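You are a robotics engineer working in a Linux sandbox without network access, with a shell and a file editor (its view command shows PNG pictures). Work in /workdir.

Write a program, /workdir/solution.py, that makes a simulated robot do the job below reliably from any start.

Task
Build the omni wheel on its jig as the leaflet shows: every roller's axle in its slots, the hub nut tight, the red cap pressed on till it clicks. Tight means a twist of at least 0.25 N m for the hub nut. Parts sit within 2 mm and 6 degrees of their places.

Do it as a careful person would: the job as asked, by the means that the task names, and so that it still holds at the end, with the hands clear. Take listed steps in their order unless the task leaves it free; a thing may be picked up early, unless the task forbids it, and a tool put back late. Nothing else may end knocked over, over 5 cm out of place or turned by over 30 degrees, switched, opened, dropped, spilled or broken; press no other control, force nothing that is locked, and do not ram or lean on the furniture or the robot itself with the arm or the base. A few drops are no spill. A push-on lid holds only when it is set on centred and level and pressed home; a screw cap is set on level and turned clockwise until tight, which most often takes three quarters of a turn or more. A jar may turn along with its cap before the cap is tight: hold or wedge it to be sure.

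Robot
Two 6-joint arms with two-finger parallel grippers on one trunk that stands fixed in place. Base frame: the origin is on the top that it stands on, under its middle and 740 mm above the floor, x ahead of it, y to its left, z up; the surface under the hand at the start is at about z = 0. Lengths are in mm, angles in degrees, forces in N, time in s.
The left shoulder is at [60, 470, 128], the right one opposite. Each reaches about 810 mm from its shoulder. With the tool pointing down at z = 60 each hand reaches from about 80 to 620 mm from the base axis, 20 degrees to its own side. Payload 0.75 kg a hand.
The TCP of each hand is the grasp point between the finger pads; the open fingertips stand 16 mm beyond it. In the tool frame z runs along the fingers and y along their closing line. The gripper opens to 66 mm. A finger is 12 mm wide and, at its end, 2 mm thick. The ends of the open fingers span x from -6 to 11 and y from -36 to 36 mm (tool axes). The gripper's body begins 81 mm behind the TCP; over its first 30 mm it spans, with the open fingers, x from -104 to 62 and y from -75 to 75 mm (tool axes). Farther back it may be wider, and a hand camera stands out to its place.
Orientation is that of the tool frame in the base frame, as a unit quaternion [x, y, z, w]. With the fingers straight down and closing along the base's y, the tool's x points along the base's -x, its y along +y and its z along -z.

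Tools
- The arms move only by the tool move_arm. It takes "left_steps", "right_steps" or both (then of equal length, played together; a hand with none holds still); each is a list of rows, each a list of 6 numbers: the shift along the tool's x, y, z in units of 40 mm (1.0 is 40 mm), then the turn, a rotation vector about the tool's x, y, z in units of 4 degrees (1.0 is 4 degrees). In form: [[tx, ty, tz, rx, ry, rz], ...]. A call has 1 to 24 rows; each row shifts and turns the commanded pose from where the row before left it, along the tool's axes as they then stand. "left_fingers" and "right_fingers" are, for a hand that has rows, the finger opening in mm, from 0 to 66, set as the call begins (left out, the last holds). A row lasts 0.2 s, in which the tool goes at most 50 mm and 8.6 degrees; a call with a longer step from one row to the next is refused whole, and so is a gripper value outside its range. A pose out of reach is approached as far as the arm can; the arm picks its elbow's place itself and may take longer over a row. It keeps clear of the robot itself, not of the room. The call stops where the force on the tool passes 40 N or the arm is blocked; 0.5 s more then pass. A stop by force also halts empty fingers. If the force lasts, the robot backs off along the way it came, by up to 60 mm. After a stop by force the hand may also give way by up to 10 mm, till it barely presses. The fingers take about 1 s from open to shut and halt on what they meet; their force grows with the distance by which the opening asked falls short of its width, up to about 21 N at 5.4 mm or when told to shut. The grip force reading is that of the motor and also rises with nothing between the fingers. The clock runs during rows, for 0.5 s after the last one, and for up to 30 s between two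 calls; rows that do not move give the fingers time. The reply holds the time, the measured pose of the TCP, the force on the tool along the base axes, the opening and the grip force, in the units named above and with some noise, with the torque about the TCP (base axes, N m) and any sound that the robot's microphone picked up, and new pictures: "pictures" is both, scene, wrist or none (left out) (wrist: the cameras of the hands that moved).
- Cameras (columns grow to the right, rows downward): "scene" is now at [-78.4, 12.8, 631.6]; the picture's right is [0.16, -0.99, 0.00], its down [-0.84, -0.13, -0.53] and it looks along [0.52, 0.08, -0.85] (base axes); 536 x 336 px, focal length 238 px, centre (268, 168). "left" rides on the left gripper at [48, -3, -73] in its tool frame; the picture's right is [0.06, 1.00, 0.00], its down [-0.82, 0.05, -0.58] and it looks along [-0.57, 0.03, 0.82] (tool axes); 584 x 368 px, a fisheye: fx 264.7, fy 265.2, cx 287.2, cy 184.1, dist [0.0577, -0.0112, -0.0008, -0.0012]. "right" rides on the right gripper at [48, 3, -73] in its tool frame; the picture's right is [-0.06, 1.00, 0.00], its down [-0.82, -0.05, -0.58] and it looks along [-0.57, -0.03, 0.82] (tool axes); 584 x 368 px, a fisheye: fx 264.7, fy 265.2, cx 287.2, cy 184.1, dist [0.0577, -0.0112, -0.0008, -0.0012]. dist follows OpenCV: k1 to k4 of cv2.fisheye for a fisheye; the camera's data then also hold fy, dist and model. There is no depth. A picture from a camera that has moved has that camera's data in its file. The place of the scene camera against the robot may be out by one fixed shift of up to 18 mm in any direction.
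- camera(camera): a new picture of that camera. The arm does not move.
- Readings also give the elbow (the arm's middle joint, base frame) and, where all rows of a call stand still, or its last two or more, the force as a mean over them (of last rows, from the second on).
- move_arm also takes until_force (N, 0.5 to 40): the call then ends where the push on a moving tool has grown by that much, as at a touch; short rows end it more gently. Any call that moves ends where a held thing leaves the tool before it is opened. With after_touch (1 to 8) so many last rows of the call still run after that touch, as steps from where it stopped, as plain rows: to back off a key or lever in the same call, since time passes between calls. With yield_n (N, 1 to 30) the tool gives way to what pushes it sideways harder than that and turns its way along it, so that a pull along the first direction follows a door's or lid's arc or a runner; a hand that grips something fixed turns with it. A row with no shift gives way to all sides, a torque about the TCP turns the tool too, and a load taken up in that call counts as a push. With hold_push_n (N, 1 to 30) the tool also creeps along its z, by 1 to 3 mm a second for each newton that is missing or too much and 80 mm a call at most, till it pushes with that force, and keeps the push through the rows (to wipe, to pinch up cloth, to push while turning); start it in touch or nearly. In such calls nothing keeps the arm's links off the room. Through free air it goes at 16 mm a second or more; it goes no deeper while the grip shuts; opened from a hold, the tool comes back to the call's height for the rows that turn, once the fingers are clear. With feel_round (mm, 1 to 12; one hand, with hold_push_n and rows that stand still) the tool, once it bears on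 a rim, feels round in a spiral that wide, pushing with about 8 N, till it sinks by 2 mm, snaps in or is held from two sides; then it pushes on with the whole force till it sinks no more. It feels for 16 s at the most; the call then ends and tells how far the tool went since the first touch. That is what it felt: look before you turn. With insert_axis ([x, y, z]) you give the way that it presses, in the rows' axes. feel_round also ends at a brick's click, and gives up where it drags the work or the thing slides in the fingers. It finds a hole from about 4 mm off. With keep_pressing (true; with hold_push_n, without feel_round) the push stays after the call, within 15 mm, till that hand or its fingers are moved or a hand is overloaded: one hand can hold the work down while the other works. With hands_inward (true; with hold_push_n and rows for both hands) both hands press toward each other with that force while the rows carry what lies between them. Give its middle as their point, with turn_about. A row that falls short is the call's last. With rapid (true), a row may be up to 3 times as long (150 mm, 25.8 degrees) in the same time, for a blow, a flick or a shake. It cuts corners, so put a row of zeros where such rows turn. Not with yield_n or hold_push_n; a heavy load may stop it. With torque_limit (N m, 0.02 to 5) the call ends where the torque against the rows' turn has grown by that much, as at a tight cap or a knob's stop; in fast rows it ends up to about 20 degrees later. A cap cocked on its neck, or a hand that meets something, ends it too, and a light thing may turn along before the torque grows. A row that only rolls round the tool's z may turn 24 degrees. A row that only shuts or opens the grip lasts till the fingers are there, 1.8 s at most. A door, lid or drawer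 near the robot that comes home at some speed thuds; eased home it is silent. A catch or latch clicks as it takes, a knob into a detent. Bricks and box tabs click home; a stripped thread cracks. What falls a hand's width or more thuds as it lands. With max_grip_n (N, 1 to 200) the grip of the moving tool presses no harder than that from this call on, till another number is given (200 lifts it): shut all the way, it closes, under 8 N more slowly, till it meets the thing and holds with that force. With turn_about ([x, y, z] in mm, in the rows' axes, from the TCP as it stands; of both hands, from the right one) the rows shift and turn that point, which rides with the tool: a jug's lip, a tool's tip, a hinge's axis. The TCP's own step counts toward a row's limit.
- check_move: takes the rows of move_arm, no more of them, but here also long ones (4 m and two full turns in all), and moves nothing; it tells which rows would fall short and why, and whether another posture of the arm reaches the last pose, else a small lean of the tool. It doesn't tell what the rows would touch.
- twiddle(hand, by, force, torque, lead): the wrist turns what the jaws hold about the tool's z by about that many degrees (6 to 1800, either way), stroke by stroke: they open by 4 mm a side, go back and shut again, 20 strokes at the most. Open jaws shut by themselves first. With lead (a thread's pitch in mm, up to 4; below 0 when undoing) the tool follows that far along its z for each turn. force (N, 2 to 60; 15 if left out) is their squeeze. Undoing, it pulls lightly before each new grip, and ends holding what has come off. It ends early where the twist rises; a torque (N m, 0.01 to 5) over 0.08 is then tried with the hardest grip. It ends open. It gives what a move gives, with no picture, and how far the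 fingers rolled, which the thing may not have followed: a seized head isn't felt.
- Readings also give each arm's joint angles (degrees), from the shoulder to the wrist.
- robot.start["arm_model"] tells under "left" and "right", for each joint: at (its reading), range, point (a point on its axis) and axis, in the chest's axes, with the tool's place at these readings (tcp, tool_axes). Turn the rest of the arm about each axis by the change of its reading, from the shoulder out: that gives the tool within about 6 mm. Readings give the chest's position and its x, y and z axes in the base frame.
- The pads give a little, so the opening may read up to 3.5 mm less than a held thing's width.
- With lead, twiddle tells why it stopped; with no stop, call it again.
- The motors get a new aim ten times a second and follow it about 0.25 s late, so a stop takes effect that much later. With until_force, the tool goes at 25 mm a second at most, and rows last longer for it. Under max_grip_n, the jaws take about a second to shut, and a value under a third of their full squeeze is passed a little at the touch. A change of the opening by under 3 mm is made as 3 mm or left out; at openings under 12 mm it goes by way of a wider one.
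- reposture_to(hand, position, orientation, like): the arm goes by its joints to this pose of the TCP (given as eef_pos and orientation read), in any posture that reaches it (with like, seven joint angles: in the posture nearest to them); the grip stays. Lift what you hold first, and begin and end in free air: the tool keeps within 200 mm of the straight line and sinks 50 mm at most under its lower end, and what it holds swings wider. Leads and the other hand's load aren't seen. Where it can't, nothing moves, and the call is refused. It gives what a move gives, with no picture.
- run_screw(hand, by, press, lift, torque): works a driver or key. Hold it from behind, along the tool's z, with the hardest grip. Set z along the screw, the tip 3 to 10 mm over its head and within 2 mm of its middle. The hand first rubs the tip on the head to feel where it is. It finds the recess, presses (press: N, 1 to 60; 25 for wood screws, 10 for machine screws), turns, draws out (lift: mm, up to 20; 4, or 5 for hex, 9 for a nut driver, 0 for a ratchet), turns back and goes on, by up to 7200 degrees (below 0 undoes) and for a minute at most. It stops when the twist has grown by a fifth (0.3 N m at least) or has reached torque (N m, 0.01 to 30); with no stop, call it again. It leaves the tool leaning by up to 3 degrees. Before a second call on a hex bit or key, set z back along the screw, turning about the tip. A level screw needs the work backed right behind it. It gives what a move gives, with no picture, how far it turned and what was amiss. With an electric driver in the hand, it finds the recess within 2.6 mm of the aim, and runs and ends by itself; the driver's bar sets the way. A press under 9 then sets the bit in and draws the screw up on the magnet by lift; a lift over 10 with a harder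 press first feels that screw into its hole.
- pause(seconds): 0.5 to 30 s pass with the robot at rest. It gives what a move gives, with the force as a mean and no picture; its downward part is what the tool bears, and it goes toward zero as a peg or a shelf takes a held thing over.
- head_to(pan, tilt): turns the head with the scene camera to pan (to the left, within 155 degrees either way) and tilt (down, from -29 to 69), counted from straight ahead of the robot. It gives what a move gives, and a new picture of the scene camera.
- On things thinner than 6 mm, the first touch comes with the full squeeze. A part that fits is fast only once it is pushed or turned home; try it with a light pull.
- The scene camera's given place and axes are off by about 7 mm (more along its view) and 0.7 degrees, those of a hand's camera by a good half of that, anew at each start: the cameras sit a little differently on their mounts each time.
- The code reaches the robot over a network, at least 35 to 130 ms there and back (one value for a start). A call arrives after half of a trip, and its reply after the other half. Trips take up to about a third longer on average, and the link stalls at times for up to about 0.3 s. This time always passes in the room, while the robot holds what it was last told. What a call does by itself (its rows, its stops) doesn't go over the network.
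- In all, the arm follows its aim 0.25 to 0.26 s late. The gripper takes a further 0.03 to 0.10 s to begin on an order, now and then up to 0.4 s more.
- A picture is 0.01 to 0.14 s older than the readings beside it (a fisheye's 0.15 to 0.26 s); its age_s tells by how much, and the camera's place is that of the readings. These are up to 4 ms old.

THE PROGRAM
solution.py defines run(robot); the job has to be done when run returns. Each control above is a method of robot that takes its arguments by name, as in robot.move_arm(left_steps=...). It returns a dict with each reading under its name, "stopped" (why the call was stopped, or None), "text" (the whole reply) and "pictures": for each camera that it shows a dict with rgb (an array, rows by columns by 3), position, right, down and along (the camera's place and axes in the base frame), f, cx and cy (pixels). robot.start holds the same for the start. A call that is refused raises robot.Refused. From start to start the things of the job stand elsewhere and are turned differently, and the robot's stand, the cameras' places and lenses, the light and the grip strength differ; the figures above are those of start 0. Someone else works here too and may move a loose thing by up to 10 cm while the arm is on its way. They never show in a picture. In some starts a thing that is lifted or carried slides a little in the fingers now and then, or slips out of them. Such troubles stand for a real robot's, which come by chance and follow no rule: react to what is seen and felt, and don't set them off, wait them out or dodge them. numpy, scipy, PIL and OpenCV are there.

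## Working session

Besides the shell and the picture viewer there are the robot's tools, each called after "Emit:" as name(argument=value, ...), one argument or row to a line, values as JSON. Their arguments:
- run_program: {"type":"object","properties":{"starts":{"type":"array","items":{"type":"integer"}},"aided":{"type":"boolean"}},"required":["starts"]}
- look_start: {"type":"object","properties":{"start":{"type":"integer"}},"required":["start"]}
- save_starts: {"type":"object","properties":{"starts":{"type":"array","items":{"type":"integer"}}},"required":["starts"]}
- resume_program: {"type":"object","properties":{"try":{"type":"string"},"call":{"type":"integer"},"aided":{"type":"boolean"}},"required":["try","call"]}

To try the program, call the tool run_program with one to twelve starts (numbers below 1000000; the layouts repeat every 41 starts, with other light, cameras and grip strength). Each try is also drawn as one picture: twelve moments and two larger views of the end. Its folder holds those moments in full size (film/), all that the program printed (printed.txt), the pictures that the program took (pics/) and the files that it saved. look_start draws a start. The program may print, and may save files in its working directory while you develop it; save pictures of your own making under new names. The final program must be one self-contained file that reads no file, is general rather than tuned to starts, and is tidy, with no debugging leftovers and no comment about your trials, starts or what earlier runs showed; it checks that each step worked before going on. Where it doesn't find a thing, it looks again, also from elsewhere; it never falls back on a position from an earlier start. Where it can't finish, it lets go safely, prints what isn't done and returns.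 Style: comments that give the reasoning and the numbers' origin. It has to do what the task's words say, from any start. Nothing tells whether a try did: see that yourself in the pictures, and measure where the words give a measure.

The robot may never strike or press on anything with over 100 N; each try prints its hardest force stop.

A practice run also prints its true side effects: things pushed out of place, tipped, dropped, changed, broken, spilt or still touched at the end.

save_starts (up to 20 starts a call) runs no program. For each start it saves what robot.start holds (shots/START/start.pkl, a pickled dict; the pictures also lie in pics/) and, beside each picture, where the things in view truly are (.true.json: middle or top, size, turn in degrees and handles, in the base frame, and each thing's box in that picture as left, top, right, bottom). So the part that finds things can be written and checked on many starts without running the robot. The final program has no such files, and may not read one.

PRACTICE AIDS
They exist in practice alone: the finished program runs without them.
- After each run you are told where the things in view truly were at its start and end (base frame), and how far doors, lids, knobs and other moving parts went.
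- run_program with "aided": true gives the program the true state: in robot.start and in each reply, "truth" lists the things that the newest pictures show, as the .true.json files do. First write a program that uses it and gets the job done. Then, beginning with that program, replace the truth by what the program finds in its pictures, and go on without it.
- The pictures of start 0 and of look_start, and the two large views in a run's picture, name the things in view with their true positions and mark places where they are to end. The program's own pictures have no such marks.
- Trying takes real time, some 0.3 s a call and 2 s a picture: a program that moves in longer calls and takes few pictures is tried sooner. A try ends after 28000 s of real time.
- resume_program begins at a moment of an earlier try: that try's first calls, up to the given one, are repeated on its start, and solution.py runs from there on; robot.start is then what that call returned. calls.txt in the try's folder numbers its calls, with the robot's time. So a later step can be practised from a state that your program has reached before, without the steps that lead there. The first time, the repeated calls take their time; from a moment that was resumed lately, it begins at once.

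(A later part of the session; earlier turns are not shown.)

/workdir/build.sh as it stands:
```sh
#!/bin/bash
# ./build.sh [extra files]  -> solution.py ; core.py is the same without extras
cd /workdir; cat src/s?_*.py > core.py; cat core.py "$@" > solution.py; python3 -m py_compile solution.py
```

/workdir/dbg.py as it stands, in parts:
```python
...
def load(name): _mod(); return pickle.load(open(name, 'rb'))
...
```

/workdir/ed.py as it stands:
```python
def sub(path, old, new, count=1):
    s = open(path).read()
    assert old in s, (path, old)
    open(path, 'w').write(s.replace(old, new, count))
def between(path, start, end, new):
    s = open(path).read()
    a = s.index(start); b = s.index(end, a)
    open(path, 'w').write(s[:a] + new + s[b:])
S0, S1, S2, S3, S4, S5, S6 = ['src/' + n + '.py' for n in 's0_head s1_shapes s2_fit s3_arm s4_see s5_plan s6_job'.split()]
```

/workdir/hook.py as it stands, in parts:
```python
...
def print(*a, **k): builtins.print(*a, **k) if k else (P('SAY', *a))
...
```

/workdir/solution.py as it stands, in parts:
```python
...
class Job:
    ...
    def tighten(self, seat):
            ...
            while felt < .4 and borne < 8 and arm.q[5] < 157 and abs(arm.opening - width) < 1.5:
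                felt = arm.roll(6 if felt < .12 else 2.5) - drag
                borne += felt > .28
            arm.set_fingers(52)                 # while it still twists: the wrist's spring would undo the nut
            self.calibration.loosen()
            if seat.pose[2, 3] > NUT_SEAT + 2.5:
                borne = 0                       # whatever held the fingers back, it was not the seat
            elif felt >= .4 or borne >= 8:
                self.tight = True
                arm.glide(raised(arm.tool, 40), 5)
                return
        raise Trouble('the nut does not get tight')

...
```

```bash
cd /workdir && cat > t6.py <<'E'
import pickle, sys, glob, numpy as np
for d in sorted(sum([glob.glob(f'runs/{p}_start*') for p in sys.argv[1:]], [])):
    L = pickle.load(open(d + '/log.pkl', 'rb'))
    last = {}
    for n, (name, k, r) in enumerate(L):
        tr = r.get('truth') or []
        for t in tr:
            if t['name'] != 'rubber roller': last[t['name']] = t
        rs = [t for t in tr if t['name'] == 'rubber roller']
        if len(rs) >= 8: R = rs
    try:
        c = np.array(last['hub nut']['centre'][:2])
        print(d[5:], {k.split()[0 if 'plate' in k else 1]: (last[k]['centre'][2], last[k]['tilt']) for k in ('middle plate', 'cover plate', 'hub nut', 'thread cap')}, 'cap off', np.array(last['thread cap']['centre'][:2]) - c,
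          'rollers r', np.round([min(np.hypot(*(t['centre'][:2] - c)) for t in R), max(np.hypot(*(t['centre'][:2] - c)) for t in R)], 1), sorted({t['centre'][2] for t in R}))
    except Exception as e: print(d, e)
E
python3 t6.py 036 033 028; python3 - <<'E'
import pickle
L = pickle.load(open('/workdir/runs/036_start12/log.pkl', 'rb'))
print(L[-1][2]['truth'][-3:] if L[-1][2].get('truth') else None)
for n in range(695,len(L)):
    name,k,r=L[n]
    c=[t for t in r.get('truth',[]) if t['name']=='thread cap']
    print(n,name,r.get('t'),r.get('right_eef_pos'),r.get('right_force'),r.get('heard'),[(t['centre'],t['tilt']) for t in c])
E
```

```text
028_start46 {'middle': (65.0, 0), 'cover': (9.0, 0), 'nut': (6.0, 0), 'cap': (7.0, 0)} cap off [ 30. 528.] rollers r [246.2 425.6] [12.0, 44.0, 71.0]
028_start48 {'middle': (65.0, 0), 'cover': (83.0, 0), 'nut': (98.0, 0), 'cap': (113.0, 0)} cap off [0. 0.] rollers r [50.9 51.3] [44.0, 71.0]
028_start49 {'middle': (65.0, 0), 'cover': (83.0, 0), 'nut': (98.0, 0), 'cap': (113.0, 0)} cap off [0. 0.] rollers r [50.4 51.3] [44.0, 71.0]
028_start53 {'middle': (65.0, 0), 'cover': (83.0, 0), 'nut': (98.0, 0), 'cap': (113.0, 0)} cap off [0. 0.] rollers r [50.3 51.2] [44.0, 71.0]
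028_start57 {'middle': (65.0, 0), 'cover': (83.0, 0), 'nut': (98.0, 0), 'cap': (113.0, 0)} cap off [0. 0.] rollers r [50.7 51.3] [44.0, 71.0]
028_start60 {'middle': (65.0, 0), 'cover': (83.0, 0), 'nut': (98.0, 0), 'cap': (113.0, 0)} cap off [0. 0.] rollers r [50.5 51.3] [44.0, 71.0]
028_start63 {'middle': (65.0, 0), 'cover': (83.0, 0), 'nut': (98.0, 0), 'cap': (113.0, 0)} cap off [0. 0.] rollers r [50.2 51.6] [44.0, 71.0]
028_start72 {'middle': (65.0, 0), 'cover': (83.0, 0), 'nut': (98.0, 0), 'cap': (113.0, 0)} cap off [0. 0.] rollers r [50.5 51.2] [44.0, 71.0]
028_start73 {'middle': (65.0, 0), 'cover': (83.0, 0), 'nut': (98.0, 0), 'cap': (113.0, 0)} cap off [0. 0.] rollers r [50.6 51.6] [44.0, 71.0]
028_start74 {'middle': (65.0, 0), 'cover': (83.0, 0), 'nut': (98.0, 0), 'cap': (113.0, 0)} cap off [0. 0.] rollers r [50.  51.4] [44.0, 71.0]
028_start77 {'middle': (65.0, 0), 'cover': (83.0, 0), 'nut': (98.0, 0), 'cap': (113.0, 0)} cap off [0. 0.] rollers r [50.5 51.3] [44.0, 71.0]
028_start81 {'middle': (65.0, 0), 'cover': (9.0, 0), 'nut': (6.0, 0), 'cap': (7.0, 0)} cap off [ 47. 610.] rollers r [226.3 636.3] [12.0, 44.0, 71.0]
033_start11 {'middle': (65.0, 0), 'cover': (83.0, 0), 'nut': (98.0, 0), 'cap': (113.0, 0)} cap off [0. 0.] rollers r [50.3 51.3] [44.0, 71.0]
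033_start14 {'middle': (65.0, 0), 'cover': (83.0, 0), 'nut': (98.0, 0), 'cap': (113.0, 0)} cap off [0. 0.] rollers r [50.3 51.3] [44.0, 71.0]
033_start17 {'middle': (65.0, 0), 'cover': (83.0, 0), 'nut': (98.0, 0), 'cap': (113.0, 0)} cap off [0. 0.] rollers r [50.5 51.3] [44.0, 71.0]
033_start21 {'middle': (65.0, 0), 'cover': (83.0, 0), 'nut': (98.0, 0), 'cap': (113.0, 0)} cap off [0. 0.] rollers r [50.4 51.3] [44.0, 71.0]
033_start24 {'middle': (65.0, 0), 'cover': (83.0, 0), 'nut': (98.0, 0), 'cap': (113.0, 0)} cap off [0. 0.] rollers r [50.5 51.3] [44.0, 71.0]
033_start26 {'middle': (65.0, 0), 'cover': (83.0, 0), 'nut': (98.0, 0), 'cap': (113.0, 0)} cap off [0. 0.] rollers r [50.5 51.3] [44.0, 71.0]
033_start28 {'middle': (65.0, 0), 'cover': (83.0, 0), 'nut': (98.0, 0), 'cap': (113.0, 0)} cap off [0. 0.] rollers r [50.3 51.3] [44.0, 71.0]
033_start6 {'middle': (65.0, 0), 'cover': (83.0, 0), 'nut': (98.0, 0), 'cap': (113.0, 0)} cap off [0. 0.] rollers r [50.3 51.3] [44.0, 71.0]
033_start81 {'middle': (65.0, 0), 'cover': (83.0, 0), 'nut': (98.0, 0), 'cap': (113.0, 0)} cap off [0. 0.] rollers r [50.5 51.3] [44.0, 71.0]
033_start9 {'middle': (65.0, 0), 'cover': (83.0, 0), 'nut': (98.0, 0), 'cap': (113.0, 0)} cap off [0. 0.] rollers r [50.2 51.3] [44.0, 71.0]
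036_start12 {'middle': (65.0, 0), 'cover': (83.0, 0), 'nut': (98.0, 0), 'cap': (113.0, 0)} cap off [0. 0.] rollers r [50.  51.3] [44.0, 71.0]
036_start16 {'middle': (65.0, 0), 'cover': (83.0, 0), 'nut': (98.0, 0), 'cap': (113.0, 0)} cap off [0. 0.] rollers r [50.3 51.3] [44.0, 71.0]
036_start19 {'middle': (65.0, 0), 'cover': (83.0, 0), 'nut': (98.0, 0), 'cap': (113.0, 0)} cap off [0. 0.] rollers r [50.3 51.3] [44.0, 71.0]
036_start22 {'middle': (65.0, 0), 'cover': (83.0, 0), 'nut': (98.0, 0), 'cap': (113.0, 0)} cap off [0. 0.] rollers r [50.3 51.1] [44.0, 71.0]
036_start23 {'middle': (65.0, 0), 'cover': (83.0, 0), 'nut': (98.0, 0), 'cap': (113.0, 0)} cap off [0. 0.] rollers r [50.3 51.3] [44.0, 71.0]
036_start31 {'middle': (65.0, 0), 'cover': (83.0, 0), 'nut': (98.0, 0), 'cap': (113.0, 0)} cap off [0. 0.] rollers r [50.5 51.3] [44.0, 71.0]
036_start34 {'middle': (65.0, 0), 'cover': (83.0, 0), 'nut': (98.0, 0), 'cap': (113.0, 0)} cap off [0. 0.] rollers r [50.1 51.3] [44.0, 71.0]
036_start36 {'middle': (65.0, 0), 'cover': (83.0, 0), 'nut': (98.0, 0), 'cap': (113.0, 0)} cap off [0. 0.] rollers r [50.3 51.3] [44.0, 71.0]
036_start40 {'middle': (65.0, 0), 'cover': (83.0, 0), 'nut': (98.0, 0), 'cap': (113.0, 0)} cap off [0. 0.] rollers r [50.3 51.1] [44.0, 71.0]
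036_start5 {'middle': (65.0, 0), 'cover': (83.0, 0), 'nut': (98.0, 0), 'cap': (113.0, 0)} cap off [0. 0.] rollers r [50.  51.3] [44.0, 71.0]
[{'name': 'thread cap', 'centre': [300.0, -100.0, 113.0], 'size': [18.0, 18.0, 14.0], 'yaw': -101.0, 'tilt': 0, 'foot_top_z': [106.0, 120.0]}, {'name': 'roller rack', 'centre': [340.0, -270.0, 10.0], 'size': [64.0, 244.0, 20.0], 'yaw': -90.0, 'tilt': 0, 'foot_top_z': [0.0, 20.0]}, {'name': 'hub plate', 'centre': [298.0, -100.0, 66.0], 'size': [122.0, 119.0, 95.0], 'yaw': -93.0, 'tilt': 0, 'foot_top_z': [18.0, 114.0]}]
695 move_arm 1059.7 [295.1, -91.7, 126.2] [2.3, 6.4, 16.7] None [([300.0, -100.0, 114.0], 0)]
696 move_arm 1060.5 [295.3, -91.8, 124.6] [3.9, 6.9, 15.4] None [([300.0, -100.0, 114.0], 0)]
697 move_arm 1061.3 [295.3, -91.8, 124.4] [1.8, 3.7, 16.2] None [([300.0, -100.0, 114.0], 0)]
698 move_arm 1062.1 [295.3, -91.7, 124.8] [2.2, 0.9, 2.7] None [([300.0, -100.0, 114.0], 0)]
699 move_arm 1063.1 [293.9, -90.9, 125.0] [0.4, 1.6, 0.4] None [([300.0, -100.0, 114.0], 0)]
700 move_arm 1065.9 [293.1, -92.7, 163.7] [2.3, 2.7, 1.0] None [([300.0, -100.0, 114.0], 0)]
701 camera None None None None [([300.0, -100.0, 114.0], 0)]
702 move_arm 1068.0 [285.5, -108.2, 167.5] [1.1, 1.3, -0.4] None [([300.0, -100.0, 114.0], 0)]
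703 camera None None None None [([300.0, -100.0, 114.0], 0)]
704 move_arm 1071.0 [294.9, -90.9, 146.8] [0.5, 2.1, 1.1] None [([300.0, -100.0, 114.0], 0)]
705 move_arm 1072.6 [295.9, -91.2, 141.8] [0.1, -0.8, -0.9] None [([300.0, -100.0, 114.0], 0)]
706 move_arm 1073.8 [295.8, -91.2, 141.4] [-0.6, -2.1, -1.4] None [([300.0, -100.0, 114.0], 0)]
707 move_arm 1075.0 [295.5, -91.1, 139.8] [-1.4, -2.1, -1.9] None [([300.0, -100.0, 114.0], 0)]
708 move_arm 1075.8 [295.7, -90.9, 139.9] [0.7, 0.7, 0.5] None [([300.0, -100.0, 114.0], 0)]
709 move_arm 1076.6 [296.2, -90.3, 140.1] [0.0, 2.3, 1.7] None [([300.0, -100.0, 114.0], 0)]
710 move_arm 1077.5 [296.5, -90.0, 139.8] [3.2, 5.0, 6.9] None [([300.0, -100.0, 114.0], 0)]
711 move_arm 1078.3 [296.4, -90.1, 139.9] [4.6, 6.6, 8.9] None [([300.0, -100.0, 114.0], 1)]
712 move_arm 1079.1 [296.4, -90.1, 139.9] [4.8, 6.3, 8.7] None [([300.0, -100.0, 114.0], 1)]
713 move_arm 1079.9 [296.1, -90.5, 139.9] [5.3, 8.1, 11.6] None [([300.0, -100.0, 114.0], 1)]
714 move_arm 1080.7 [296.0, -90.8, 140.0] [5.4, 8.0, 11.9] None [([300.0, -100.0, 114.0], 1)]
715 move_arm 1081.5 [296.2, -90.9, 139.8] [6.4, 8.7, 12.5] None [([300.0, -101.0, 114.0], 1)]
716 move_arm 1082.3 [296.0, -91.1, 139.8] [7.1, 9.2, 13.4] None [([300.0, -101.0, 114.0], 2)]
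717 move_arm 1083.1 [296.0, -91.2, 139.9] [6.3, 9.3, 13.6] None [([299.0, -101.0, 114.0], 2)]
718 move_arm 1083.9 [295.6, -91.5, 140.0] [7.4, 10.1, 15.7] None [([299.0, -101.0, 114.0], 2)]
719 move_arm 1084.7 [295.5, -91.5, 140.1] [7.4, 9.6, 16.6] None [([299.0, -101.0, 114.0], 2)]
720 move_arm 1085.5 [295.6, -91.4, 139.9] [7.1, 8.3, 18.5] None [([299.0, -101.0, 114.0], 3)]
721 move_arm 1086.3 [295.6, -91.4, 139.9] [6.2, 8.3, 17.8] None [([299.0, -101.0, 114.0], 3)]
722 move_arm 1087.2 [295.5, -91.6, 140.0] [7.0, 8.8, 19.1] None [([299.0, -101.0, 114.0], 3)]
723 move_arm 1088.0 [295.5, -91.6, 139.9] [6.3, 8.6, 21.4] None [([299.0, -101.0, 114.0], 3)]
724 move_arm 1088.8 [295.4, -91.8, 139.9] [7.6, 9.5, 20.9] None [([299.0, -101.0, 114.0], 4)]
725 move_arm 1089.6 [295.3, -91.8, 139.8] [5.9, 9.0, 22.3] None [([299.0, -101.0, 114.0], 4)]
726 move_arm 1090.4 [295.3, -91.9, 139.7] [6.8, 7.8, 24.2] None [([300.0, -101.0, 114.0], 4)]
727 move_arm 1091.2 [295.3, -92.0, 139.6] [6.5, 10.0, 25.1] None [([300.0, -101.0, 114.0], 5)]
728 move_arm 1092.0 [295.5, -91.8, 139.1] [6.5, 7.4, 27.7] snap [([300.0, -101.0, 113.0], 4)]
729 move_arm 1092.8 [295.9, -91.8, 139.9] [-3.2, -3.7, -1.8] None [([300.0, -100.0, 113.0], 0)]
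730 move_arm 1095.0 [296.3, -91.9, 164.4] [0.1, 0.7, -0.7] None [([300.0, -100.0, 113.0], 0)]
731 move_arm 1096.6 [296.3, -91.9, 164.5] [0.3, 1.4, -0.8] None [([300.0, -100.0, 113.0], 0)]
732 move_arm 1100.2 [303.8, -105.5, 218.2] [3.9, 4.8, 3.5] None [([300.0, -100.0, 113.0], 0)]
733 camera None None None None [([300.0, -100.0, 113.0], 0)]
734 move_arm 1105.3 [288.4, -463.0, 260.8] [1.6, 0.2, 1.2] None [([300.0, -100.0, 113.0], 0)]
```

```bash
cd /workdir && python3 - <<'E'
from ed import *
sub(S6, """                self.tight = True
                arm.glide""", """                print(f'The nut bears a twist of {felt:.2f} N m.')
                self.tight = True
                arm.glide""")
E
./build.sh && wc solution.py && grep -n -E "open\(|pickle|truth|import " solution.py; head -3 runs/036_start12/calls.txt | cut -c1-300
```

```text
 1968 12625 98498 solution.py
12:from collections import namedtuple
13:from contextlib import suppress
14:from functools import cache
15:from itertools import islice
17:import cv2
18:import numpy as np
19:from scipy.spatial import ConvexHull
20:from scipy.spatial.transform import Rotation
1 2.5 s move_arm
2 3.3 s reposture_to
3 3.4 s camera
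```

Emit:
run_program(
  starts=[1001,1005,1009,1013,1017,1021,1025,1029,1033,1037],
)

```text
start 1001: the program ran to its end; ended at 976 s after 632 calls; force stops 0; side effects: none; picture: runs/037_start1001/film.png
truly, at the start (base frame, mm): rubber roller middle [188.0, 166.0, 12.0], turned -49.0 degrees; rubber roller middle [155.0, 60.0, 12.0], turned 107.0 degrees; rubber roller middle [96.0, 162.0, 12.0], turned -97.0 degrees; rubber roller middle [522.0, 301.0, 12.0], turned 97.0 degrees; rubber roller middle [506.0, 366.0, 12.0], turned -12.0 degrees; rubber roller middle [502.0, -299.0, 12.0], turned 62.0 degrees; rubber roller middle [195.0, -58.0, 12.0], turned -77.0 degrees; rubber roller middle [437.0, 76.0, 12.0], turned -157.0 degrees; rubber roller middle [329.0, -270.0, 12.0], turned -105.0 degrees; rubber roller middle [403.0, -4.0, 12.0], turned 62.0 degrees; middle plate middle [208.0, 337.0, 18.0], turned 97.0 degrees; cover plate middle [91.0, -252.0, 9.0], turned 47.0 degrees; hub nut middle [423.0, -278.0, 6.0], turned -57.0 degrees; thread cap middle [108.0, 101.0, 7.0], turned 172.0 degrees; hub plate middle [298.0, 0.0, 66.0], turned -90.0 degrees; roller rack middle [340.0, 170.0, 10.0], turned -90.0 degrees
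truly, at the end (base frame, mm): rubber roller middle [260.0, 31.0, 44.0], turned -129.0 degrees; rubber roller middle [313.0, -49.0, 44.0], turned 16.0 degrees; rubber roller middle [343.0, 28.0, 71.0], turned -56.0 degrees; rubber roller middle [287.0, 49.0, 71.0], turned 15.0 degrees; rubber roller middle [249.0, 2.0, 71.0], turned -93.0 degrees; rubber roller middle [282.0, -47.0, 71.0], turned 159.0 degrees; rubber roller middle [257.0, -27.0, 44.0], turned -56.0 degrees; rubber roller middle [318.0, 48.0, 44.0], turned 160.0 degrees; rubber roller middle [339.0, -32.0, 71.0], turned -129.0 degrees; rubber roller middle [351.0, -2.0, 44.0], turned 87.0 degrees; middle plate middle [300.0, 0.0, 65.0], turned 123.0 degrees; cover plate middle [298.0, 1.0, 83.0], turned 51.0 degrees; hub nut middle [300.0, 0.0, 98.0], turned -17.0 degrees; thread cap middle [300.0, 0.0, 113.0], turned -31.0 degrees; roller rack middle [340.0, 170.0, 10.0], turned -90.0 degrees; roller rack middle [340.0, -170.0, 10.0], turned -90.0 degrees
The nut bears a twist of 0.44 N m.
The wheel is built.

start 1005: the program ran to its end; ended at 1032 s after 697 calls; force stops 0; side effects: none; picture: runs/037_start1005/film.png
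truly, at the start (base frame, mm): rubber roller middle [164.0, 304.0, 12.0], turned -16.0 degrees; rubber roller middle [92.0, 42.0, 12.0], turned 131.0 degrees; rubber roller middle [158.0, -52.0, 12.0], turned 179.0 degrees; rubber roller middle [164.0, 115.0, 12.0], turned 94.0 degrees; rubber roller middle [339.0, 269.0, 12.0], turned 46.0 degrees; rubber roller middle [326.0, -265.0, 12.0], turned 90.0 degrees; rubber roller middle [422.0, -31.0, 12.0], turned 100.0 degrees; rubber roller middle [405.0, 69.0, 12.0], turned 130.0 degrees; rubber roller middle [101.0, -112.0, 12.0], turned 67.0 degrees; rubber roller middle [508.0, -245.0, 12.0], turned -124.0 degrees; middle plate middle [435.0, 381.0, 18.0], turned -85.0 degrees; cover plate middle [192.0, -347.0, 9.0], turned -83.0 degrees; hub nut middle [332.0, -353.0, 6.0], turned -83.0 degrees; thread cap middle [181.0, -6.0, 7.0], turned 25.0 degrees; hub plate middle [298.0, 0.0, 66.0], turned -90.0 degrees; roller rack middle [340.0, 170.0, 10.0], turned -90.0 degrees
truly, at the end (base frame, mm): rubber roller middle [249.0, 2.0, 71.0], turned -93.0 degrees; rubber roller middle [342.0, 29.0, 71.0], turned 123.0 degrees; rubber roller middle [260.0, 32.0, 44.0], turned -129.0 degrees; rubber roller middle [351.0, -2.0, 44.0], turned -92.0 degrees; rubber roller middle [286.0, 49.0, 71.0], turned 16.0 degrees; rubber roller middle [340.0, -32.0, 71.0], turned 51.0 degrees; rubber roller middle [257.0, -28.0, 44.0], turned 124.0 degrees; rubber roller middle [317.0, 48.0, 44.0], turned -20.0 degrees; rubber roller middle [313.0, -49.0, 44.0], turned 16.0 degrees; rubber roller middle [282.0, -48.0, 71.0], turned -21.0 degrees; middle plate middle [300.0, 0.0, 65.0], turned -93.0 degrees; cover plate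 middle [300.0, -2.0, 83.0], turned -165.0 degrees; hub nut middle [300.0, 0.0, 98.0], turned -91.0 degrees; thread cap middle [300.0, 0.0, 113.0], turned 43.0 degrees; roller rack middle [340.0, -170.0, 10.0], turned -90.0 degrees; roller rack middle [340.0, 170.0, 10.0], turned -90.0 degrees
The nut bears a twist of 0.42 N m.
The wheel is built.

start 1009: the program ran to its end; ended at 961 s after 653 calls; force stops 0; side effects: none; picture: runs/037_start1009/film.png
truly, at the start (base frame, mm): rubber roller middle [93.0, -12.0, 12.0], turned 165.0 degrees; rubber roller middle [111.0, -151.0, 12.0], turned -10.0 degrees; rubber roller middle [314.0, 224.0, 12.0], turned -66.0 degrees; rubber roller middle [370.0, -15.0, 12.0], turned -47.0 degrees; rubber roller middle [246.0, 216.0, 12.0], turned 70.0 degrees; rubber roller middle [334.0, -151.0, 12.0], turned 176.0 degrees; rubber roller middle [390.0, -88.0, 12.0], turned 64.0 degrees; rubber roller middle [-16.0, -127.0, 12.0], turned -139.0 degrees; rubber roller middle [112.0, -278.0, 12.0], turned -100.0 degrees; rubber roller middle [349.0, 49.0, 12.0], turned -17.0 degrees; middle plate middle [462.0, 342.0, 18.0], turned 73.0 degrees; cover plate middle [243.0, -411.0, 9.0], turned 128.0 degrees; hub nut middle [420.0, -319.0, 6.0], turned -8.0 degrees; thread cap middle [121.0, 203.0, 7.0], turned -123.0 degrees; hub plate middle [248.0, -50.0, 66.0], turned -90.0 degrees; roller rack middle [290.0, 120.0, 10.0], turned -90.0 degrees
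truly, at the end (base frame, mm): rubber roller middle [211.0, -18.0, 44.0], turned -128.0 degrees; rubber roller middle [232.0, -98.0, 71.0], turned -20.0 degrees; rubber roller middle [199.0, -49.0, 71.0], turned 88.0 degrees; rubber roller middle [208.0, -79.0, 44.0], turned -56.0 degrees; rubber roller middle [293.0, -22.0, 71.0], turned -56.0 degrees; rubber roller middle [264.0, -99.0, 44.0], turned -165.0 degrees; rubber roller middle [301.0, -52.0, 44.0], turned 87.0 degrees; rubber roller middle [237.0, -1.0, 71.0], turned -164.0 degrees; rubber roller middle [290.0, -82.0, 71.0], turned -128.0 degrees; rubber roller middle [268.0, -2.0, 44.0], turned -21.0 degrees; middle plate middle [250.0, -50.0, 65.0], turned 52.0 degrees; cover plate middle [251.0, -52.0, 83.0], turned -164.0 degrees; hub nut middle [250.0, -50.0, 98.0], turned 25.0 degrees; thread cap middle [250.0, -50.0, 113.0], turned 95.0 degrees; roller rack middle [290.0, -220.0, 10.0], turned -90.0 degrees; roller rack middle [290.0, 120.0, 10.0], turned -90.0 degrees
The nut bears a twist of 0.43 N m.
The wheel is built.

start 1013: the program ran to its end; ended at 1155 s after 774 calls; force stops 0; side effects: none; picture: runs/037_start1013/film.png
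truly, at the start (base frame, mm): rubber roller middle [79.0, 268.0, 12.0], turned -20.0 degrees; rubber roller middle [286.0, 356.0, 12.0], turned 4.0 degrees; rubber roller middle [229.0, 463.0, 12.0], turned 112.0 degrees; rubber roller middle [110.0, 54.0, 12.0], turned 102.0 degrees; rubber roller middle [451.0, 90.0, 12.0], turned 87.0 degrees; rubber roller middle [146.0, -68.0, 12.0], turned -135.0 degrees; rubber roller middle [410.0, -1.0, 12.0], turned -98.0 degrees; rubber roller middle [430.0, 187.0, 12.0], turned 154.0 degrees; rubber roller middle [233.0, 2.0, 12.0], turned 165.0 degrees; rubber roller middle [427.0, -174.0, 12.0], turned 170.0 degrees; middle plate middle [385.0, 457.0, 18.0], turned -87.0 degrees; cover plate middle [267.0, -260.0, 9.0], turned -116.0 degrees; hub nut middle [539.0, -224.0, 6.0], turned 129.0 degrees; hub plate middle [298.0, 100.0, 66.0], turned -90.0 degrees; roller rack middle [340.0, -70.0, 10.0], turned -90.0 degrees; roller rack middle [340.0, 270.0, 10.0], turned -90.0 degrees
truly, at the end (base frame, mm): rubber roller middle [312.0, 51.0, 44.0], turned 15.0 degrees; rubber roller middle [287.0, 149.0, 71.0], turned 15.0 degrees; rubber roller middle [282.0, 52.0, 71.0], turned -21.0 degrees; rubber roller middle [343.0, 127.0, 71.0], turned 123.0 degrees; rubber roller middle [351.0, 98.0, 44.0], turned 87.0 degrees; rubber roller middle [339.0, 68.0, 71.0], turned -129.0 degrees; rubber roller middle [260.0, 132.0, 44.0], turned -129.0 degrees; rubber roller middle [318.0, 148.0, 44.0], turned 159.0 degrees; rubber roller middle [258.0, 71.0, 44.0], turned 123.0 degrees; rubber roller middle [249.0, 103.0, 71.0], turned 87.0 degrees; middle plate middle [300.0, 100.0, 65.0], turned -165.0 degrees; cover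 plate middle [301.0, 102.0, 83.0], turned -21.0 degrees; hub nut middle [300.0, 100.0, 98.0], turned 101.0 degrees; thread cap middle [300.0, 100.0, 113.0], turned -126.0 degrees; roller rack middle [340.0, 270.0, 10.0], turned -90.0 degrees; hub plate middle [298.0, 100.0, 66.0], turned -93.0 degrees
no roller could be reached
no roller could be reached
The nut bears a twist of 0.41 N m.
the left arm has no clear way
The wheel is built.

start 1017: the program ran to its end; ended at 1029 s after 700 calls; force stops 0; side effects: none; picture: runs/037_start1017/film.png
truly, at the start (base frame, mm): rubber roller middle [155.0, 267.0, 12.0], turned -94.0 degrees; rubber roller middle [518.0, 375.0, 12.0], turned -104.0 degrees; rubber roller middle [133.0, 76.0, 12.0], turned 64.0 degrees; rubber roller middle [423.0, 353.0, 12.0], turned 165.0 degrees; rubber roller middle [440.0, 108.0, 12.0], turned 118.0 degrees; rubber roller middle [412.0, 180.0, 12.0], turned 103.0 degrees; rubber roller middle [446.0, 19.0, 12.0], turned 92.0 degrees; rubber roller middle [228.0, 1.0, 12.0], turned -166.0 degrees; rubber roller middle [515.0, -182.0, 12.0], turned -140.0 degrees; rubber roller middle [388.0, -179.0, 12.0], turned -38.0 degrees; middle plate middle [246.0, 469.0, 18.0], turned -33.0 degrees; cover plate middle [107.0, -180.0, 9.0], turned 92.0 degrees; hub nut middle [309.0, -189.0, 6.0], turned -75.0 degrees; thread cap middle [370.0, 94.0, 7.0], turned 134.0 degrees; roller rack middle [340.0, -70.0, 10.0], turned -90.0 degrees; roller rack middle [340.0, 270.0, 10.0], turned -90.0 degrees
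truly, at the end (base frame, mm): rubber roller middle [249.0, 101.0, 71.0], turned -92.0 degrees; rubber roller middle [340.0, 70.0, 71.0], turned -127.0 degrees; rubber roller middle [258.0, 72.0, 44.0], turned -56.0 degrees; rubber roller middle [342.0, 129.0, 71.0], turned 125.0 degrees; rubber roller middle [260.0, 132.0, 44.0], turned 52.0 degrees; rubber roller middle [351.0, 99.0, 44.0], turned 88.0 degrees; rubber roller middle [317.0, 148.0, 44.0], turned 160.0 degrees; rubber roller middle [315.0, 51.0, 44.0], turned -164.0 degrees; rubber roller middle [286.0, 149.0, 71.0], turned -164.0 degrees; rubber roller middle [283.0, 52.0, 71.0], turned -20.0 degrees; middle plate middle [300.0, 100.0, 65.0], turned -92.0 degrees; cover plate middle [301.0, 102.0, 83.0], turned -20.0 degrees; hub nut middle [300.0, 100.0, 98.0], turned -41.0 degrees; thread cap middle [300.0, 100.0, 113.0], turned 133.0 degrees; roller rack middle [340.0, 270.0, 10.0], turned -90.0 degrees; hub plate middle [298.0, 100.0, 66.0], turned -92.0 degrees
The nut bears a twist of 0.40 N m.
The wheel is built.

start 1021: the program ran to its end; ended at 1001 s after 652 calls; force stops 0; side effects: none; picture: runs/037_start1021/film.png
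truly, at the start (base frame, mm): rubber roller middle [558.0, 330.0, 12.0], turned 31.0 degrees; rubber roller middle [162.0, 221.0, 12.0], turned -151.0 degrees; rubber roller middle [183.0, 89.0, 12.0], turned 177.0 degrees; rubber roller middle [75.0, 205.0, 12.0], turned 42.0 degrees; rubber roller middle [484.0, 257.0, 12.0], turned 105.0 degrees; rubber roller middle [164.0, -90.0, 12.0], turned -9.0 degrees; rubber roller middle [503.0, -268.0, 12.0], turned -33.0 degrees; rubber roller middle [209.0, -271.0, 12.0], turned 99.0 degrees; rubber roller middle [142.0, -7.0, 12.0], turned -103.0 degrees; rubber roller middle [422.0, -24.0, 12.0], turned -113.0 degrees; middle plate middle [302.0, 307.0, 18.0], turned -84.0 degrees; cover plate middle [378.0, -393.0, 9.0], turned 176.0 degrees; hub nut middle [100.0, -287.0, 6.0], turned -27.0 degrees; thread cap middle [327.0, 429.0, 7.0], turned -103.0 degrees; roller rack middle [340.0, -170.0, 10.0], turned -90.0 degrees; roller rack middle [340.0, 170.0, 10.0], turned -90.0 degrees
truly, at the end (base frame, mm): rubber roller middle [342.0, 29.0, 71.0], turned -55.0 degrees; rubber roller middle [286.0, 49.0, 71.0], turned -163.0 degrees; rubber roller middle [317.0, 48.0, 44.0], turned 160.0 degrees; rubber roller middle [283.0, -49.0, 71.0], turned 161.0 degrees; rubber roller middle [249.0, 0.0, 71.0], turned 89.0 degrees; rubber roller middle [258.0, -29.0, 44.0], turned -56.0 degrees; rubber roller middle [341.0, -31.0, 71.0], turned 53.0 degrees; rubber roller middle [351.0, -2.0, 44.0], turned 89.0 degrees; rubber roller middle [314.0, -49.0, 44.0], turned -164.0 degrees; rubber roller middle [260.0, 31.0, 44.0], turned -127.0 degrees; middle plate middle [300.0, 0.0, 65.0], turned -91.0 degrees;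 cover plate middle [301.0, -2.0, 83.0], turned -164.0 degrees; hub nut middle [300.0, 0.0, 98.0], turned 26.0 degrees; thread cap middle [300.0, 0.0, 113.0], turned -164.0 degrees; roller rack middle [340.0, 170.0, 10.0], turned -90.0 degrees; roller rack middle [340.0, -170.0, 10.0], turned -90.0 degrees
The nut bears a twist of 0.43 N m.
The wheel is built.

start 1025: the program ran to its end; ended at 991 s after 631 calls; force stops 0; side effects: none; picture: runs/037_start1025/film.png
truly, at the start (base frame, mm): rubber roller middle [140.0, 326.0, 12.0], turned -132.0 degrees; rubber roller middle [132.0, -23.0, 12.0], turned 171.0 degrees; rubber roller middle [180.0, 188.0, 12.0], turned -50.0 degrees; rubber roller middle [126.0, 107.0, 12.0], turned 104.0 degrees; rubber roller middle [456.0, 156.0, 12.0], turned -92.0 degrees; rubber roller middle [445.0, 42.0, 12.0], turned -78.0 degrees; rubber roller middle [259.0, 2.0, 12.0], turned 170.0 degrees; rubber roller middle [386.0, -205.0, 12.0], turned 171.0 degrees; rubber roller middle [405.0, 187.0, 12.0], turned 119.0 degrees; rubber roller middle [387.0, 67.0, 12.0], turned 96.0 degrees; middle plate middle [465.0, 496.0, 18.0], turned -142.0 degrees; cover plate middle [201.0, -244.0, 9.0], turned -140.0 degrees; hub nut middle [516.0, -193.0, 6.0], turned -17.0 degrees; thread cap middle [292.0, 201.0, 7.0], turned -89.0 degrees; roller rack middle [340.0, -70.0, 10.0], turned -90.0 degrees; roller rack middle [340.0, 270.0, 10.0], turned -90.0 degrees
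truly, at the end (base frame, mm): rubber roller middle [341.0, 69.0, 71.0], turned -128.0 degrees; rubber roller middle [286.0, 149.0, 71.0], turned -164.0 degrees; rubber roller middle [257.0, 72.0, 44.0], turned -56.0 degrees; rubber roller middle [342.0, 129.0, 71.0], turned 124.0 degrees; rubber roller middle [317.0, 148.0, 44.0], turned -21.0 degrees; rubber roller middle [260.0, 132.0, 44.0], turned -129.0 degrees; rubber roller middle [313.0, 51.0, 44.0], turned -164.0 degrees; rubber roller middle [283.0, 52.0, 71.0], turned 160.0 degrees; rubber roller middle [351.0, 98.0, 44.0], turned 88.0 degrees; rubber roller middle [249.0, 102.0, 71.0], turned 88.0 degrees; middle plate middle [300.0, 100.0, 65.0], turned 124.0 degrees; cover plate middle [301.0, 98.0, 83.0], turned -164.0 degrees; hub nut middle [300.0, 100.0, 98.0], turned 17.0 degrees; thread cap middle [300.0, 100.0, 113.0], turned -88.0 degrees; roller rack middle [340.0, 270.0, 10.0], turned -90.0 degrees; hub plate middle [298.0, 100.0, 66.0], turned -92.0 degrees
The nut bears a twist of 0.43 N m.
The wheel is built.

start 1029: the program ran to its end; ended at 1007 s after 666 calls; force stops 0; side effects: none; picture: runs/037_start1029/film.png
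truly, at the start (base frame, mm): rubber roller middle [136.0, 23.0, 12.0], turned 95.0 degrees; rubber roller middle [283.0, 330.0, 12.0], turned -109.0 degrees; rubber roller middle [580.0, 386.0, 12.0], turned -108.0 degrees; rubber roller middle [147.0, 216.0, 12.0], turned 81.0 degrees; rubber roller middle [516.0, 337.0, 12.0], turned 10.0 degrees; rubber roller middle [193.0, -148.0, 12.0], turned -154.0 degrees; rubber roller middle [416.0, 68.0, 12.0], turned -73.0 degrees; rubber roller middle [419.0, -211.0, 12.0], turned 36.0 degrees; rubber roller middle [151.0, -71.0, 12.0], turned 6.0 degrees; rubber roller middle [191.0, 112.0, 12.0], turned 3.0 degrees; middle plate middle [275.0, 447.0, 18.0], turned 8.0 degrees; cover plate middle [190.0, -268.0, 9.0], turned 98.0 degrees; hub nut middle [427.0, -352.0, 6.0], turned -177.0 degrees; thread cap middle [359.0, 350.0, 7.0], turned 147.0 degrees; roller rack middle [340.0, -120.0, 10.0], turned -90.0 degrees; hub plate middle [298.0, 50.0, 66.0], turned -90.0 degrees
truly, at the end (base frame, mm): rubber roller middle [257.0, 22.0, 44.0], turned 124.0 degrees; rubber roller middle [340.0, 18.0, 71.0], turned -128.0 degrees; rubber roller middle [286.0, 99.0, 71.0], turned -164.0 degrees; rubber roller middle [260.0, 81.0, 44.0], turned 52.0 degrees; rubber roller middle [342.0, 78.0, 71.0], turned -56.0 degrees; rubber roller middle [249.0, 52.0, 71.0], turned -92.0 degrees; rubber roller middle [351.0, 48.0, 44.0], turned -92.0 degrees; rubber roller middle [282.0, 2.0, 71.0], turned -20.0 degrees; rubber roller middle [313.0, 1.0, 44.0], turned 16.0 degrees; rubber roller middle [317.0, 98.0, 44.0], turned -20.0 degrees; middle plate middle [300.0, 50.0, 65.0], turned -20.0 degrees; cover plate middle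 [298.0, 51.0, 83.0], turned 52.0 degrees; hub nut middle [300.0, 50.0, 98.0], turned -144.0 degrees; thread cap middle [300.0, 50.0, 113.0], turned 72.0 degrees; roller rack middle [340.0, 220.0, 10.0], turned -90.0 degrees; roller rack middle [340.0, -120.0, 10.0], turned -90.0 degrees
the left arm was stopped: stopped in row 8 (left hand): the held thing left the tool; the commanded pose is now the measured one
The nut bears a twist of 0.43 N m.
The wheel is built.

start 1033: the program ran to its end; ended at 1123 s after 744 calls; force stops 0; side effects: none; picture: runs/037_start1033/film.png
truly, at the start (base frame, mm): rubber roller middle [547.0, 318.0, 12.0], turned -49.0 degrees; rubber roller middle [173.0, 298.0, 12.0], turned 69.0 degrees; rubber roller middle [272.0, 157.0, 12.0], turned -55.0 degrees; rubber roller middle [193.0, 7.0, 12.0], turned 137.0 degrees; rubber roller middle [63.0, 102.0, 12.0], turned 23.0 degrees; rubber roller middle [406.0, 80.0, 12.0], turned 108.0 degrees; rubber roller middle [116.0, 17.0, 12.0], turned -178.0 degrees; rubber roller middle [442.0, -1.0, 12.0], turned 134.0 degrees; rubber roller middle [173.0, -71.0, 12.0], turned 99.0 degrees; rubber roller middle [317.0, -179.0, 12.0], turned -152.0 degrees; middle plate middle [320.0, 363.0, 18.0], turned -92.0 degrees; cover plate middle [119.0, -285.0, 9.0], turned -113.0 degrees; hub nut middle [298.0, -46.0, 6.0], turned -104.0 degrees; thread cap middle [363.0, -35.0, 7.0], turned -131.0 degrees; hub plate middle [298.0, 50.0, 66.0], turned -90.0 degrees; roller rack middle [340.0, -120.0, 10.0], turned -90.0 degrees
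truly, at the end (base frame, mm): rubber roller middle [343.0, 78.0, 71.0], turned 123.0 degrees; rubber roller middle [340.0, 19.0, 71.0], turned 51.0 degrees; rubber roller middle [318.0, 97.0, 44.0], turned -21.0 degrees; rubber roller middle [258.0, 22.0, 44.0], turned 123.0 degrees; rubber roller middle [282.0, 3.0, 71.0], turned -21.0 degrees; rubber roller middle [351.0, 48.0, 44.0], turned 87.0 degrees; rubber roller middle [287.0, 100.0, 71.0], turned -165.0 degrees; rubber roller middle [261.0, 82.0, 44.0], turned 51.0 degrees; rubber roller middle [313.0, 1.0, 44.0], turned 15.0 degrees; rubber roller middle [249.0, 53.0, 71.0], turned -92.0 degrees; middle plate middle [300.0, 50.0, 65.0], turned -165.0 degrees; cover plate middle [298.0, 49.0, 83.0], turned 123.0 degrees; hub nut middle [300.0, 50.0, 98.0], turned -126.0 degrees; thread cap middle [300.0, 50.0, 113.0], turned -95.0 degrees; roller rack middle [340.0, 220.0, 10.0], turned -90.0 degrees; roller rack middle [340.0, -120.0, 10.0], turned -90.0 degrees
The nut bears a twist of 0.48 N m.
The wheel is built.

start 1037: the program ran to its end; ended at 1041 s after 672 calls; force stops 0; side effects: none; picture: runs/037_start1037/film.png
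truly, at the start (base frame, mm): rubber roller middle [411.0, -183.0, 12.0], turned 81.0 degrees; rubber roller middle [398.0, -17.0, 12.0], turned 81.0 degrees; rubber roller middle [204.0, -158.0, 12.0], turned -82.0 degrees; rubber roller middle [95.0, 54.0, 12.0], turned -109.0 degrees; rubber roller middle [181.0, 127.0, 12.0], turned 50.0 degrees; rubber roller middle [157.0, 59.0, 12.0], turned 176.0 degrees; rubber roller middle [311.0, -394.0, 12.0], turned 130.0 degrees; rubber roller middle [382.0, -408.0, 12.0], turned 156.0 degrees; rubber roller middle [414.0, -97.0, 12.0], turned 120.0 degrees; rubber roller middle [142.0, -227.0, 12.0], turned -37.0 degrees; middle plate middle [127.0, 264.0, 18.0], turned -170.0 degrees; cover plate middle [334.0, -535.0, 9.0], turned 135.0 degrees; hub nut middle [479.0, -419.0, 6.0], turned 14.0 degrees; thread cap middle [413.0, 166.0, 7.0], turned -46.0 degrees; roller rack middle [340.0, -270.0, 10.0], turned -90.0 degrees; hub plate middle [298.0, -100.0, 66.0], turned -90.0 degrees
truly, at the end (base frame, mm): rubber roller middle [260.0, -69.0, 44.0], turned -128.0 degrees; rubber roller middle [340.0, -132.0, 71.0], turned -128.0 degrees; rubber roller middle [286.0, -51.0, 71.0], turned 15.0 degrees; rubber roller middle [283.0, -148.0, 71.0], turned 159.0 degrees; rubber roller middle [249.0, -98.0, 71.0], turned 88.0 degrees; rubber roller middle [313.0, -149.0, 44.0], turned -164.0 degrees; rubber roller middle [258.0, -129.0, 44.0], turned 124.0 degrees; rubber roller middle [343.0, -73.0, 71.0], turned -56.0 degrees; middle plate middle [300.0, -100.0, 65.0], turned 52.0 degrees; cover plate middle [301.0, -102.0, 83.0], turned -164.0 degrees; hub nut middle [300.0, -100.0, 98.0], turned 66.0 degrees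; thread cap middle [300.0, -100.0, 113.0], turned -109.0 degrees; roller rack middle [340.0, -270.0, 10.0], turned -90.0 degrees; hub plate middle [298.0, -100.0, 66.0], turned -92.0 degrees
The nut bears a twist of 0.52 N m.
The wheel is built.
```

View /workdir/runs/037_start1013/film.png

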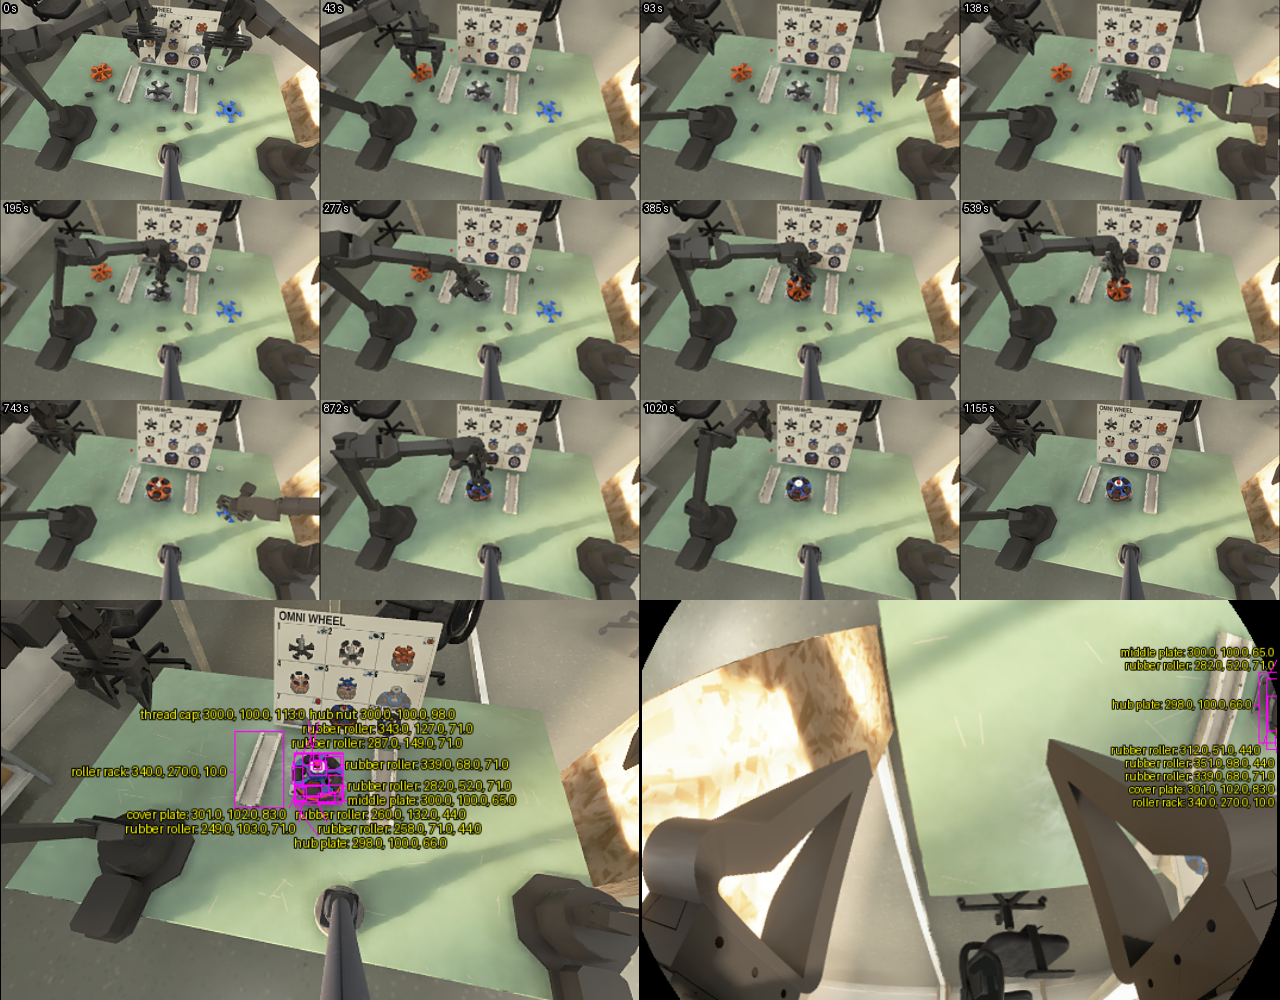

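```bash
cd /workdir && cp solution.py solution_037.py && python3 - <<'E'
import glob, cv2, numpy as np
tiles=[]
for d in sorted(glob.glob('runs/037_start*')):
    fs=sorted([f for f in glob.glob(d+'/pics/*.png') if 'scene' not in f], key=lambda f:int(f.split('/')[-1].split('_')[0]))
    im=cv2.imread(fs[-1])[::-1,::-1]; im=np.ascontiguousarray((255*(im/255.)**.75).astype(np.uint8))[:, 108:476].copy()
    cv2.putText(im,d.split('start')[1],(5,20),0,.7,(0,255,255),2); tiles.append(im)
tiles+= [np.zeros_like(tiles[0])]*(12-len(tiles))
cv2.imwrite('m.png', np.vstack([np.hstack(tiles[i:i+4]) for i in (0,4,8)]))
E
```

```text
(no output)
```

View /workdir/m.png

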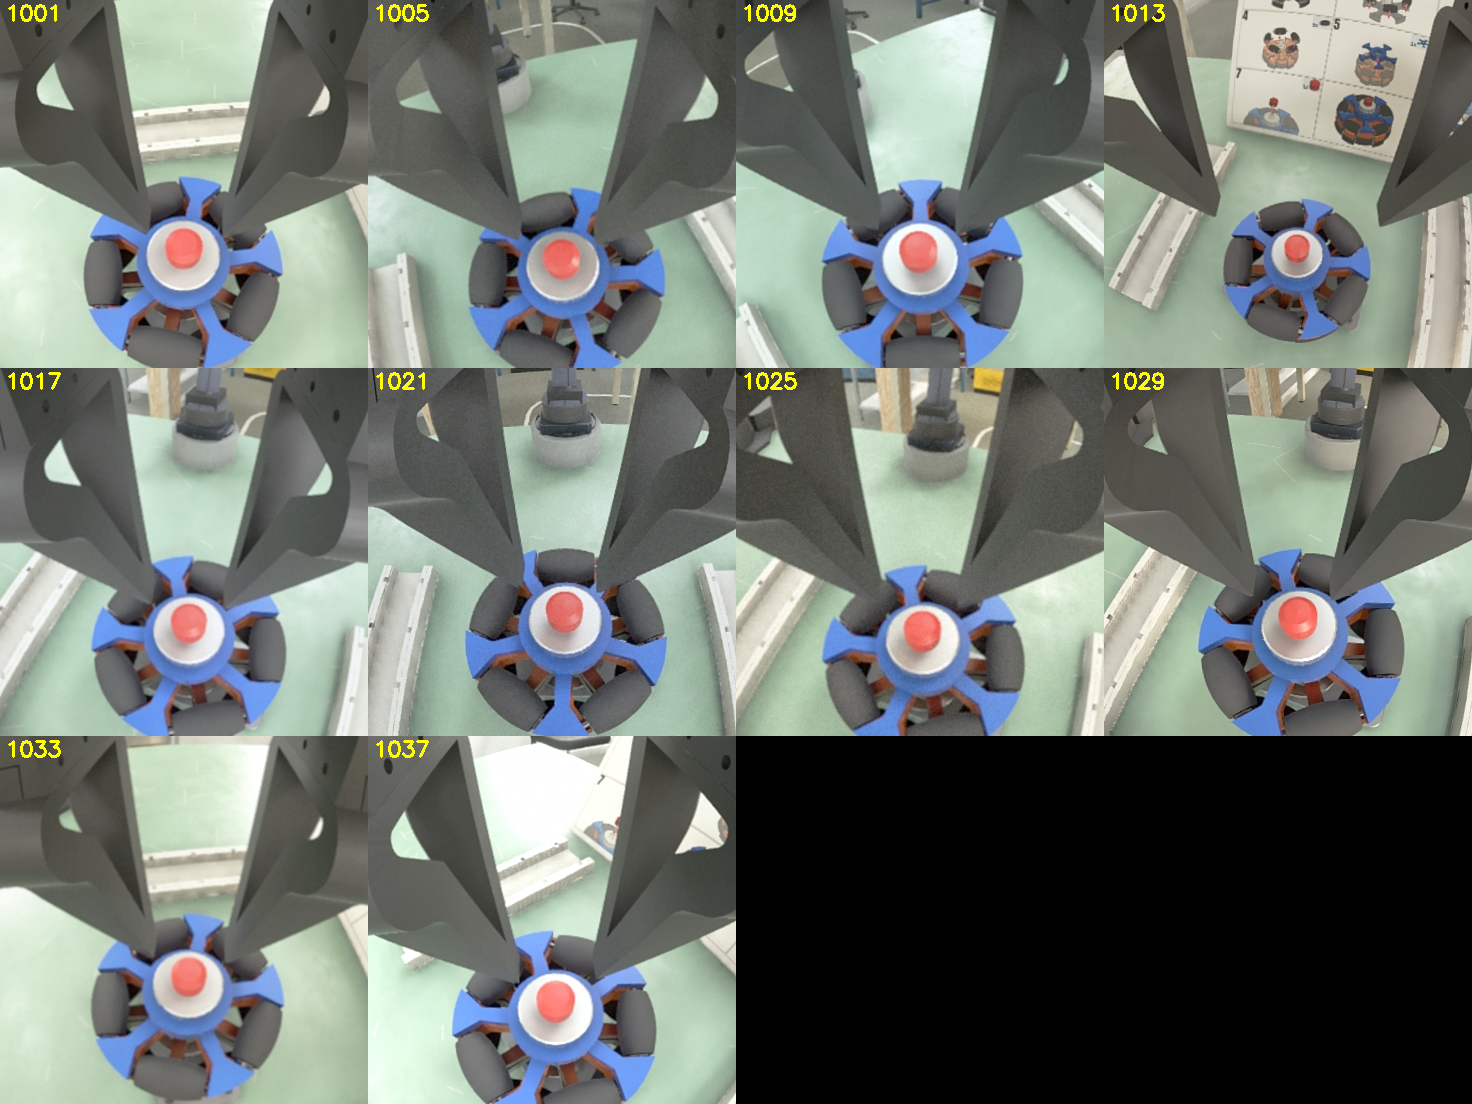

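```bash
cd /workdir && python3 - <<'E'
import glob, cv2, numpy as np
d='runs/037_start1037'
fs=sorted([f for f in glob.glob(d+'/pics/*.png') if 'scene' not in f], key=lambda f:int(f.split('/')[-1].split('_')[0]))
# first picture in which the orange plate fills the centre
for i,f in enumerate(fs):
    im=cv2.imread(f).astype(float); c=im[60:200,200:380]
    if ((c[...,2]>1.6*c[...,0])&(c[...,2]>1.25*c[...,1])).mean()>.3 and i>30: break
print(i,len(fs))
tiles=[]
for f in fs[i-4:i+2]:
    im=cv2.imread(f)[::-1,::-1]; im=np.ascontiguousarray((255*(im/255.)**.75).astype(np.uint8))[:, 70:514].copy()
    cv2.putText(im,f.split('/')[-1],(5,20),0,.6,(0,255,255),2); tiles.append(im)
cv2.imwrite('m.png', np.vstack([np.hstack(tiles[i:i+3]) for i in (0,3)]))
E
```

```text
58 135
```

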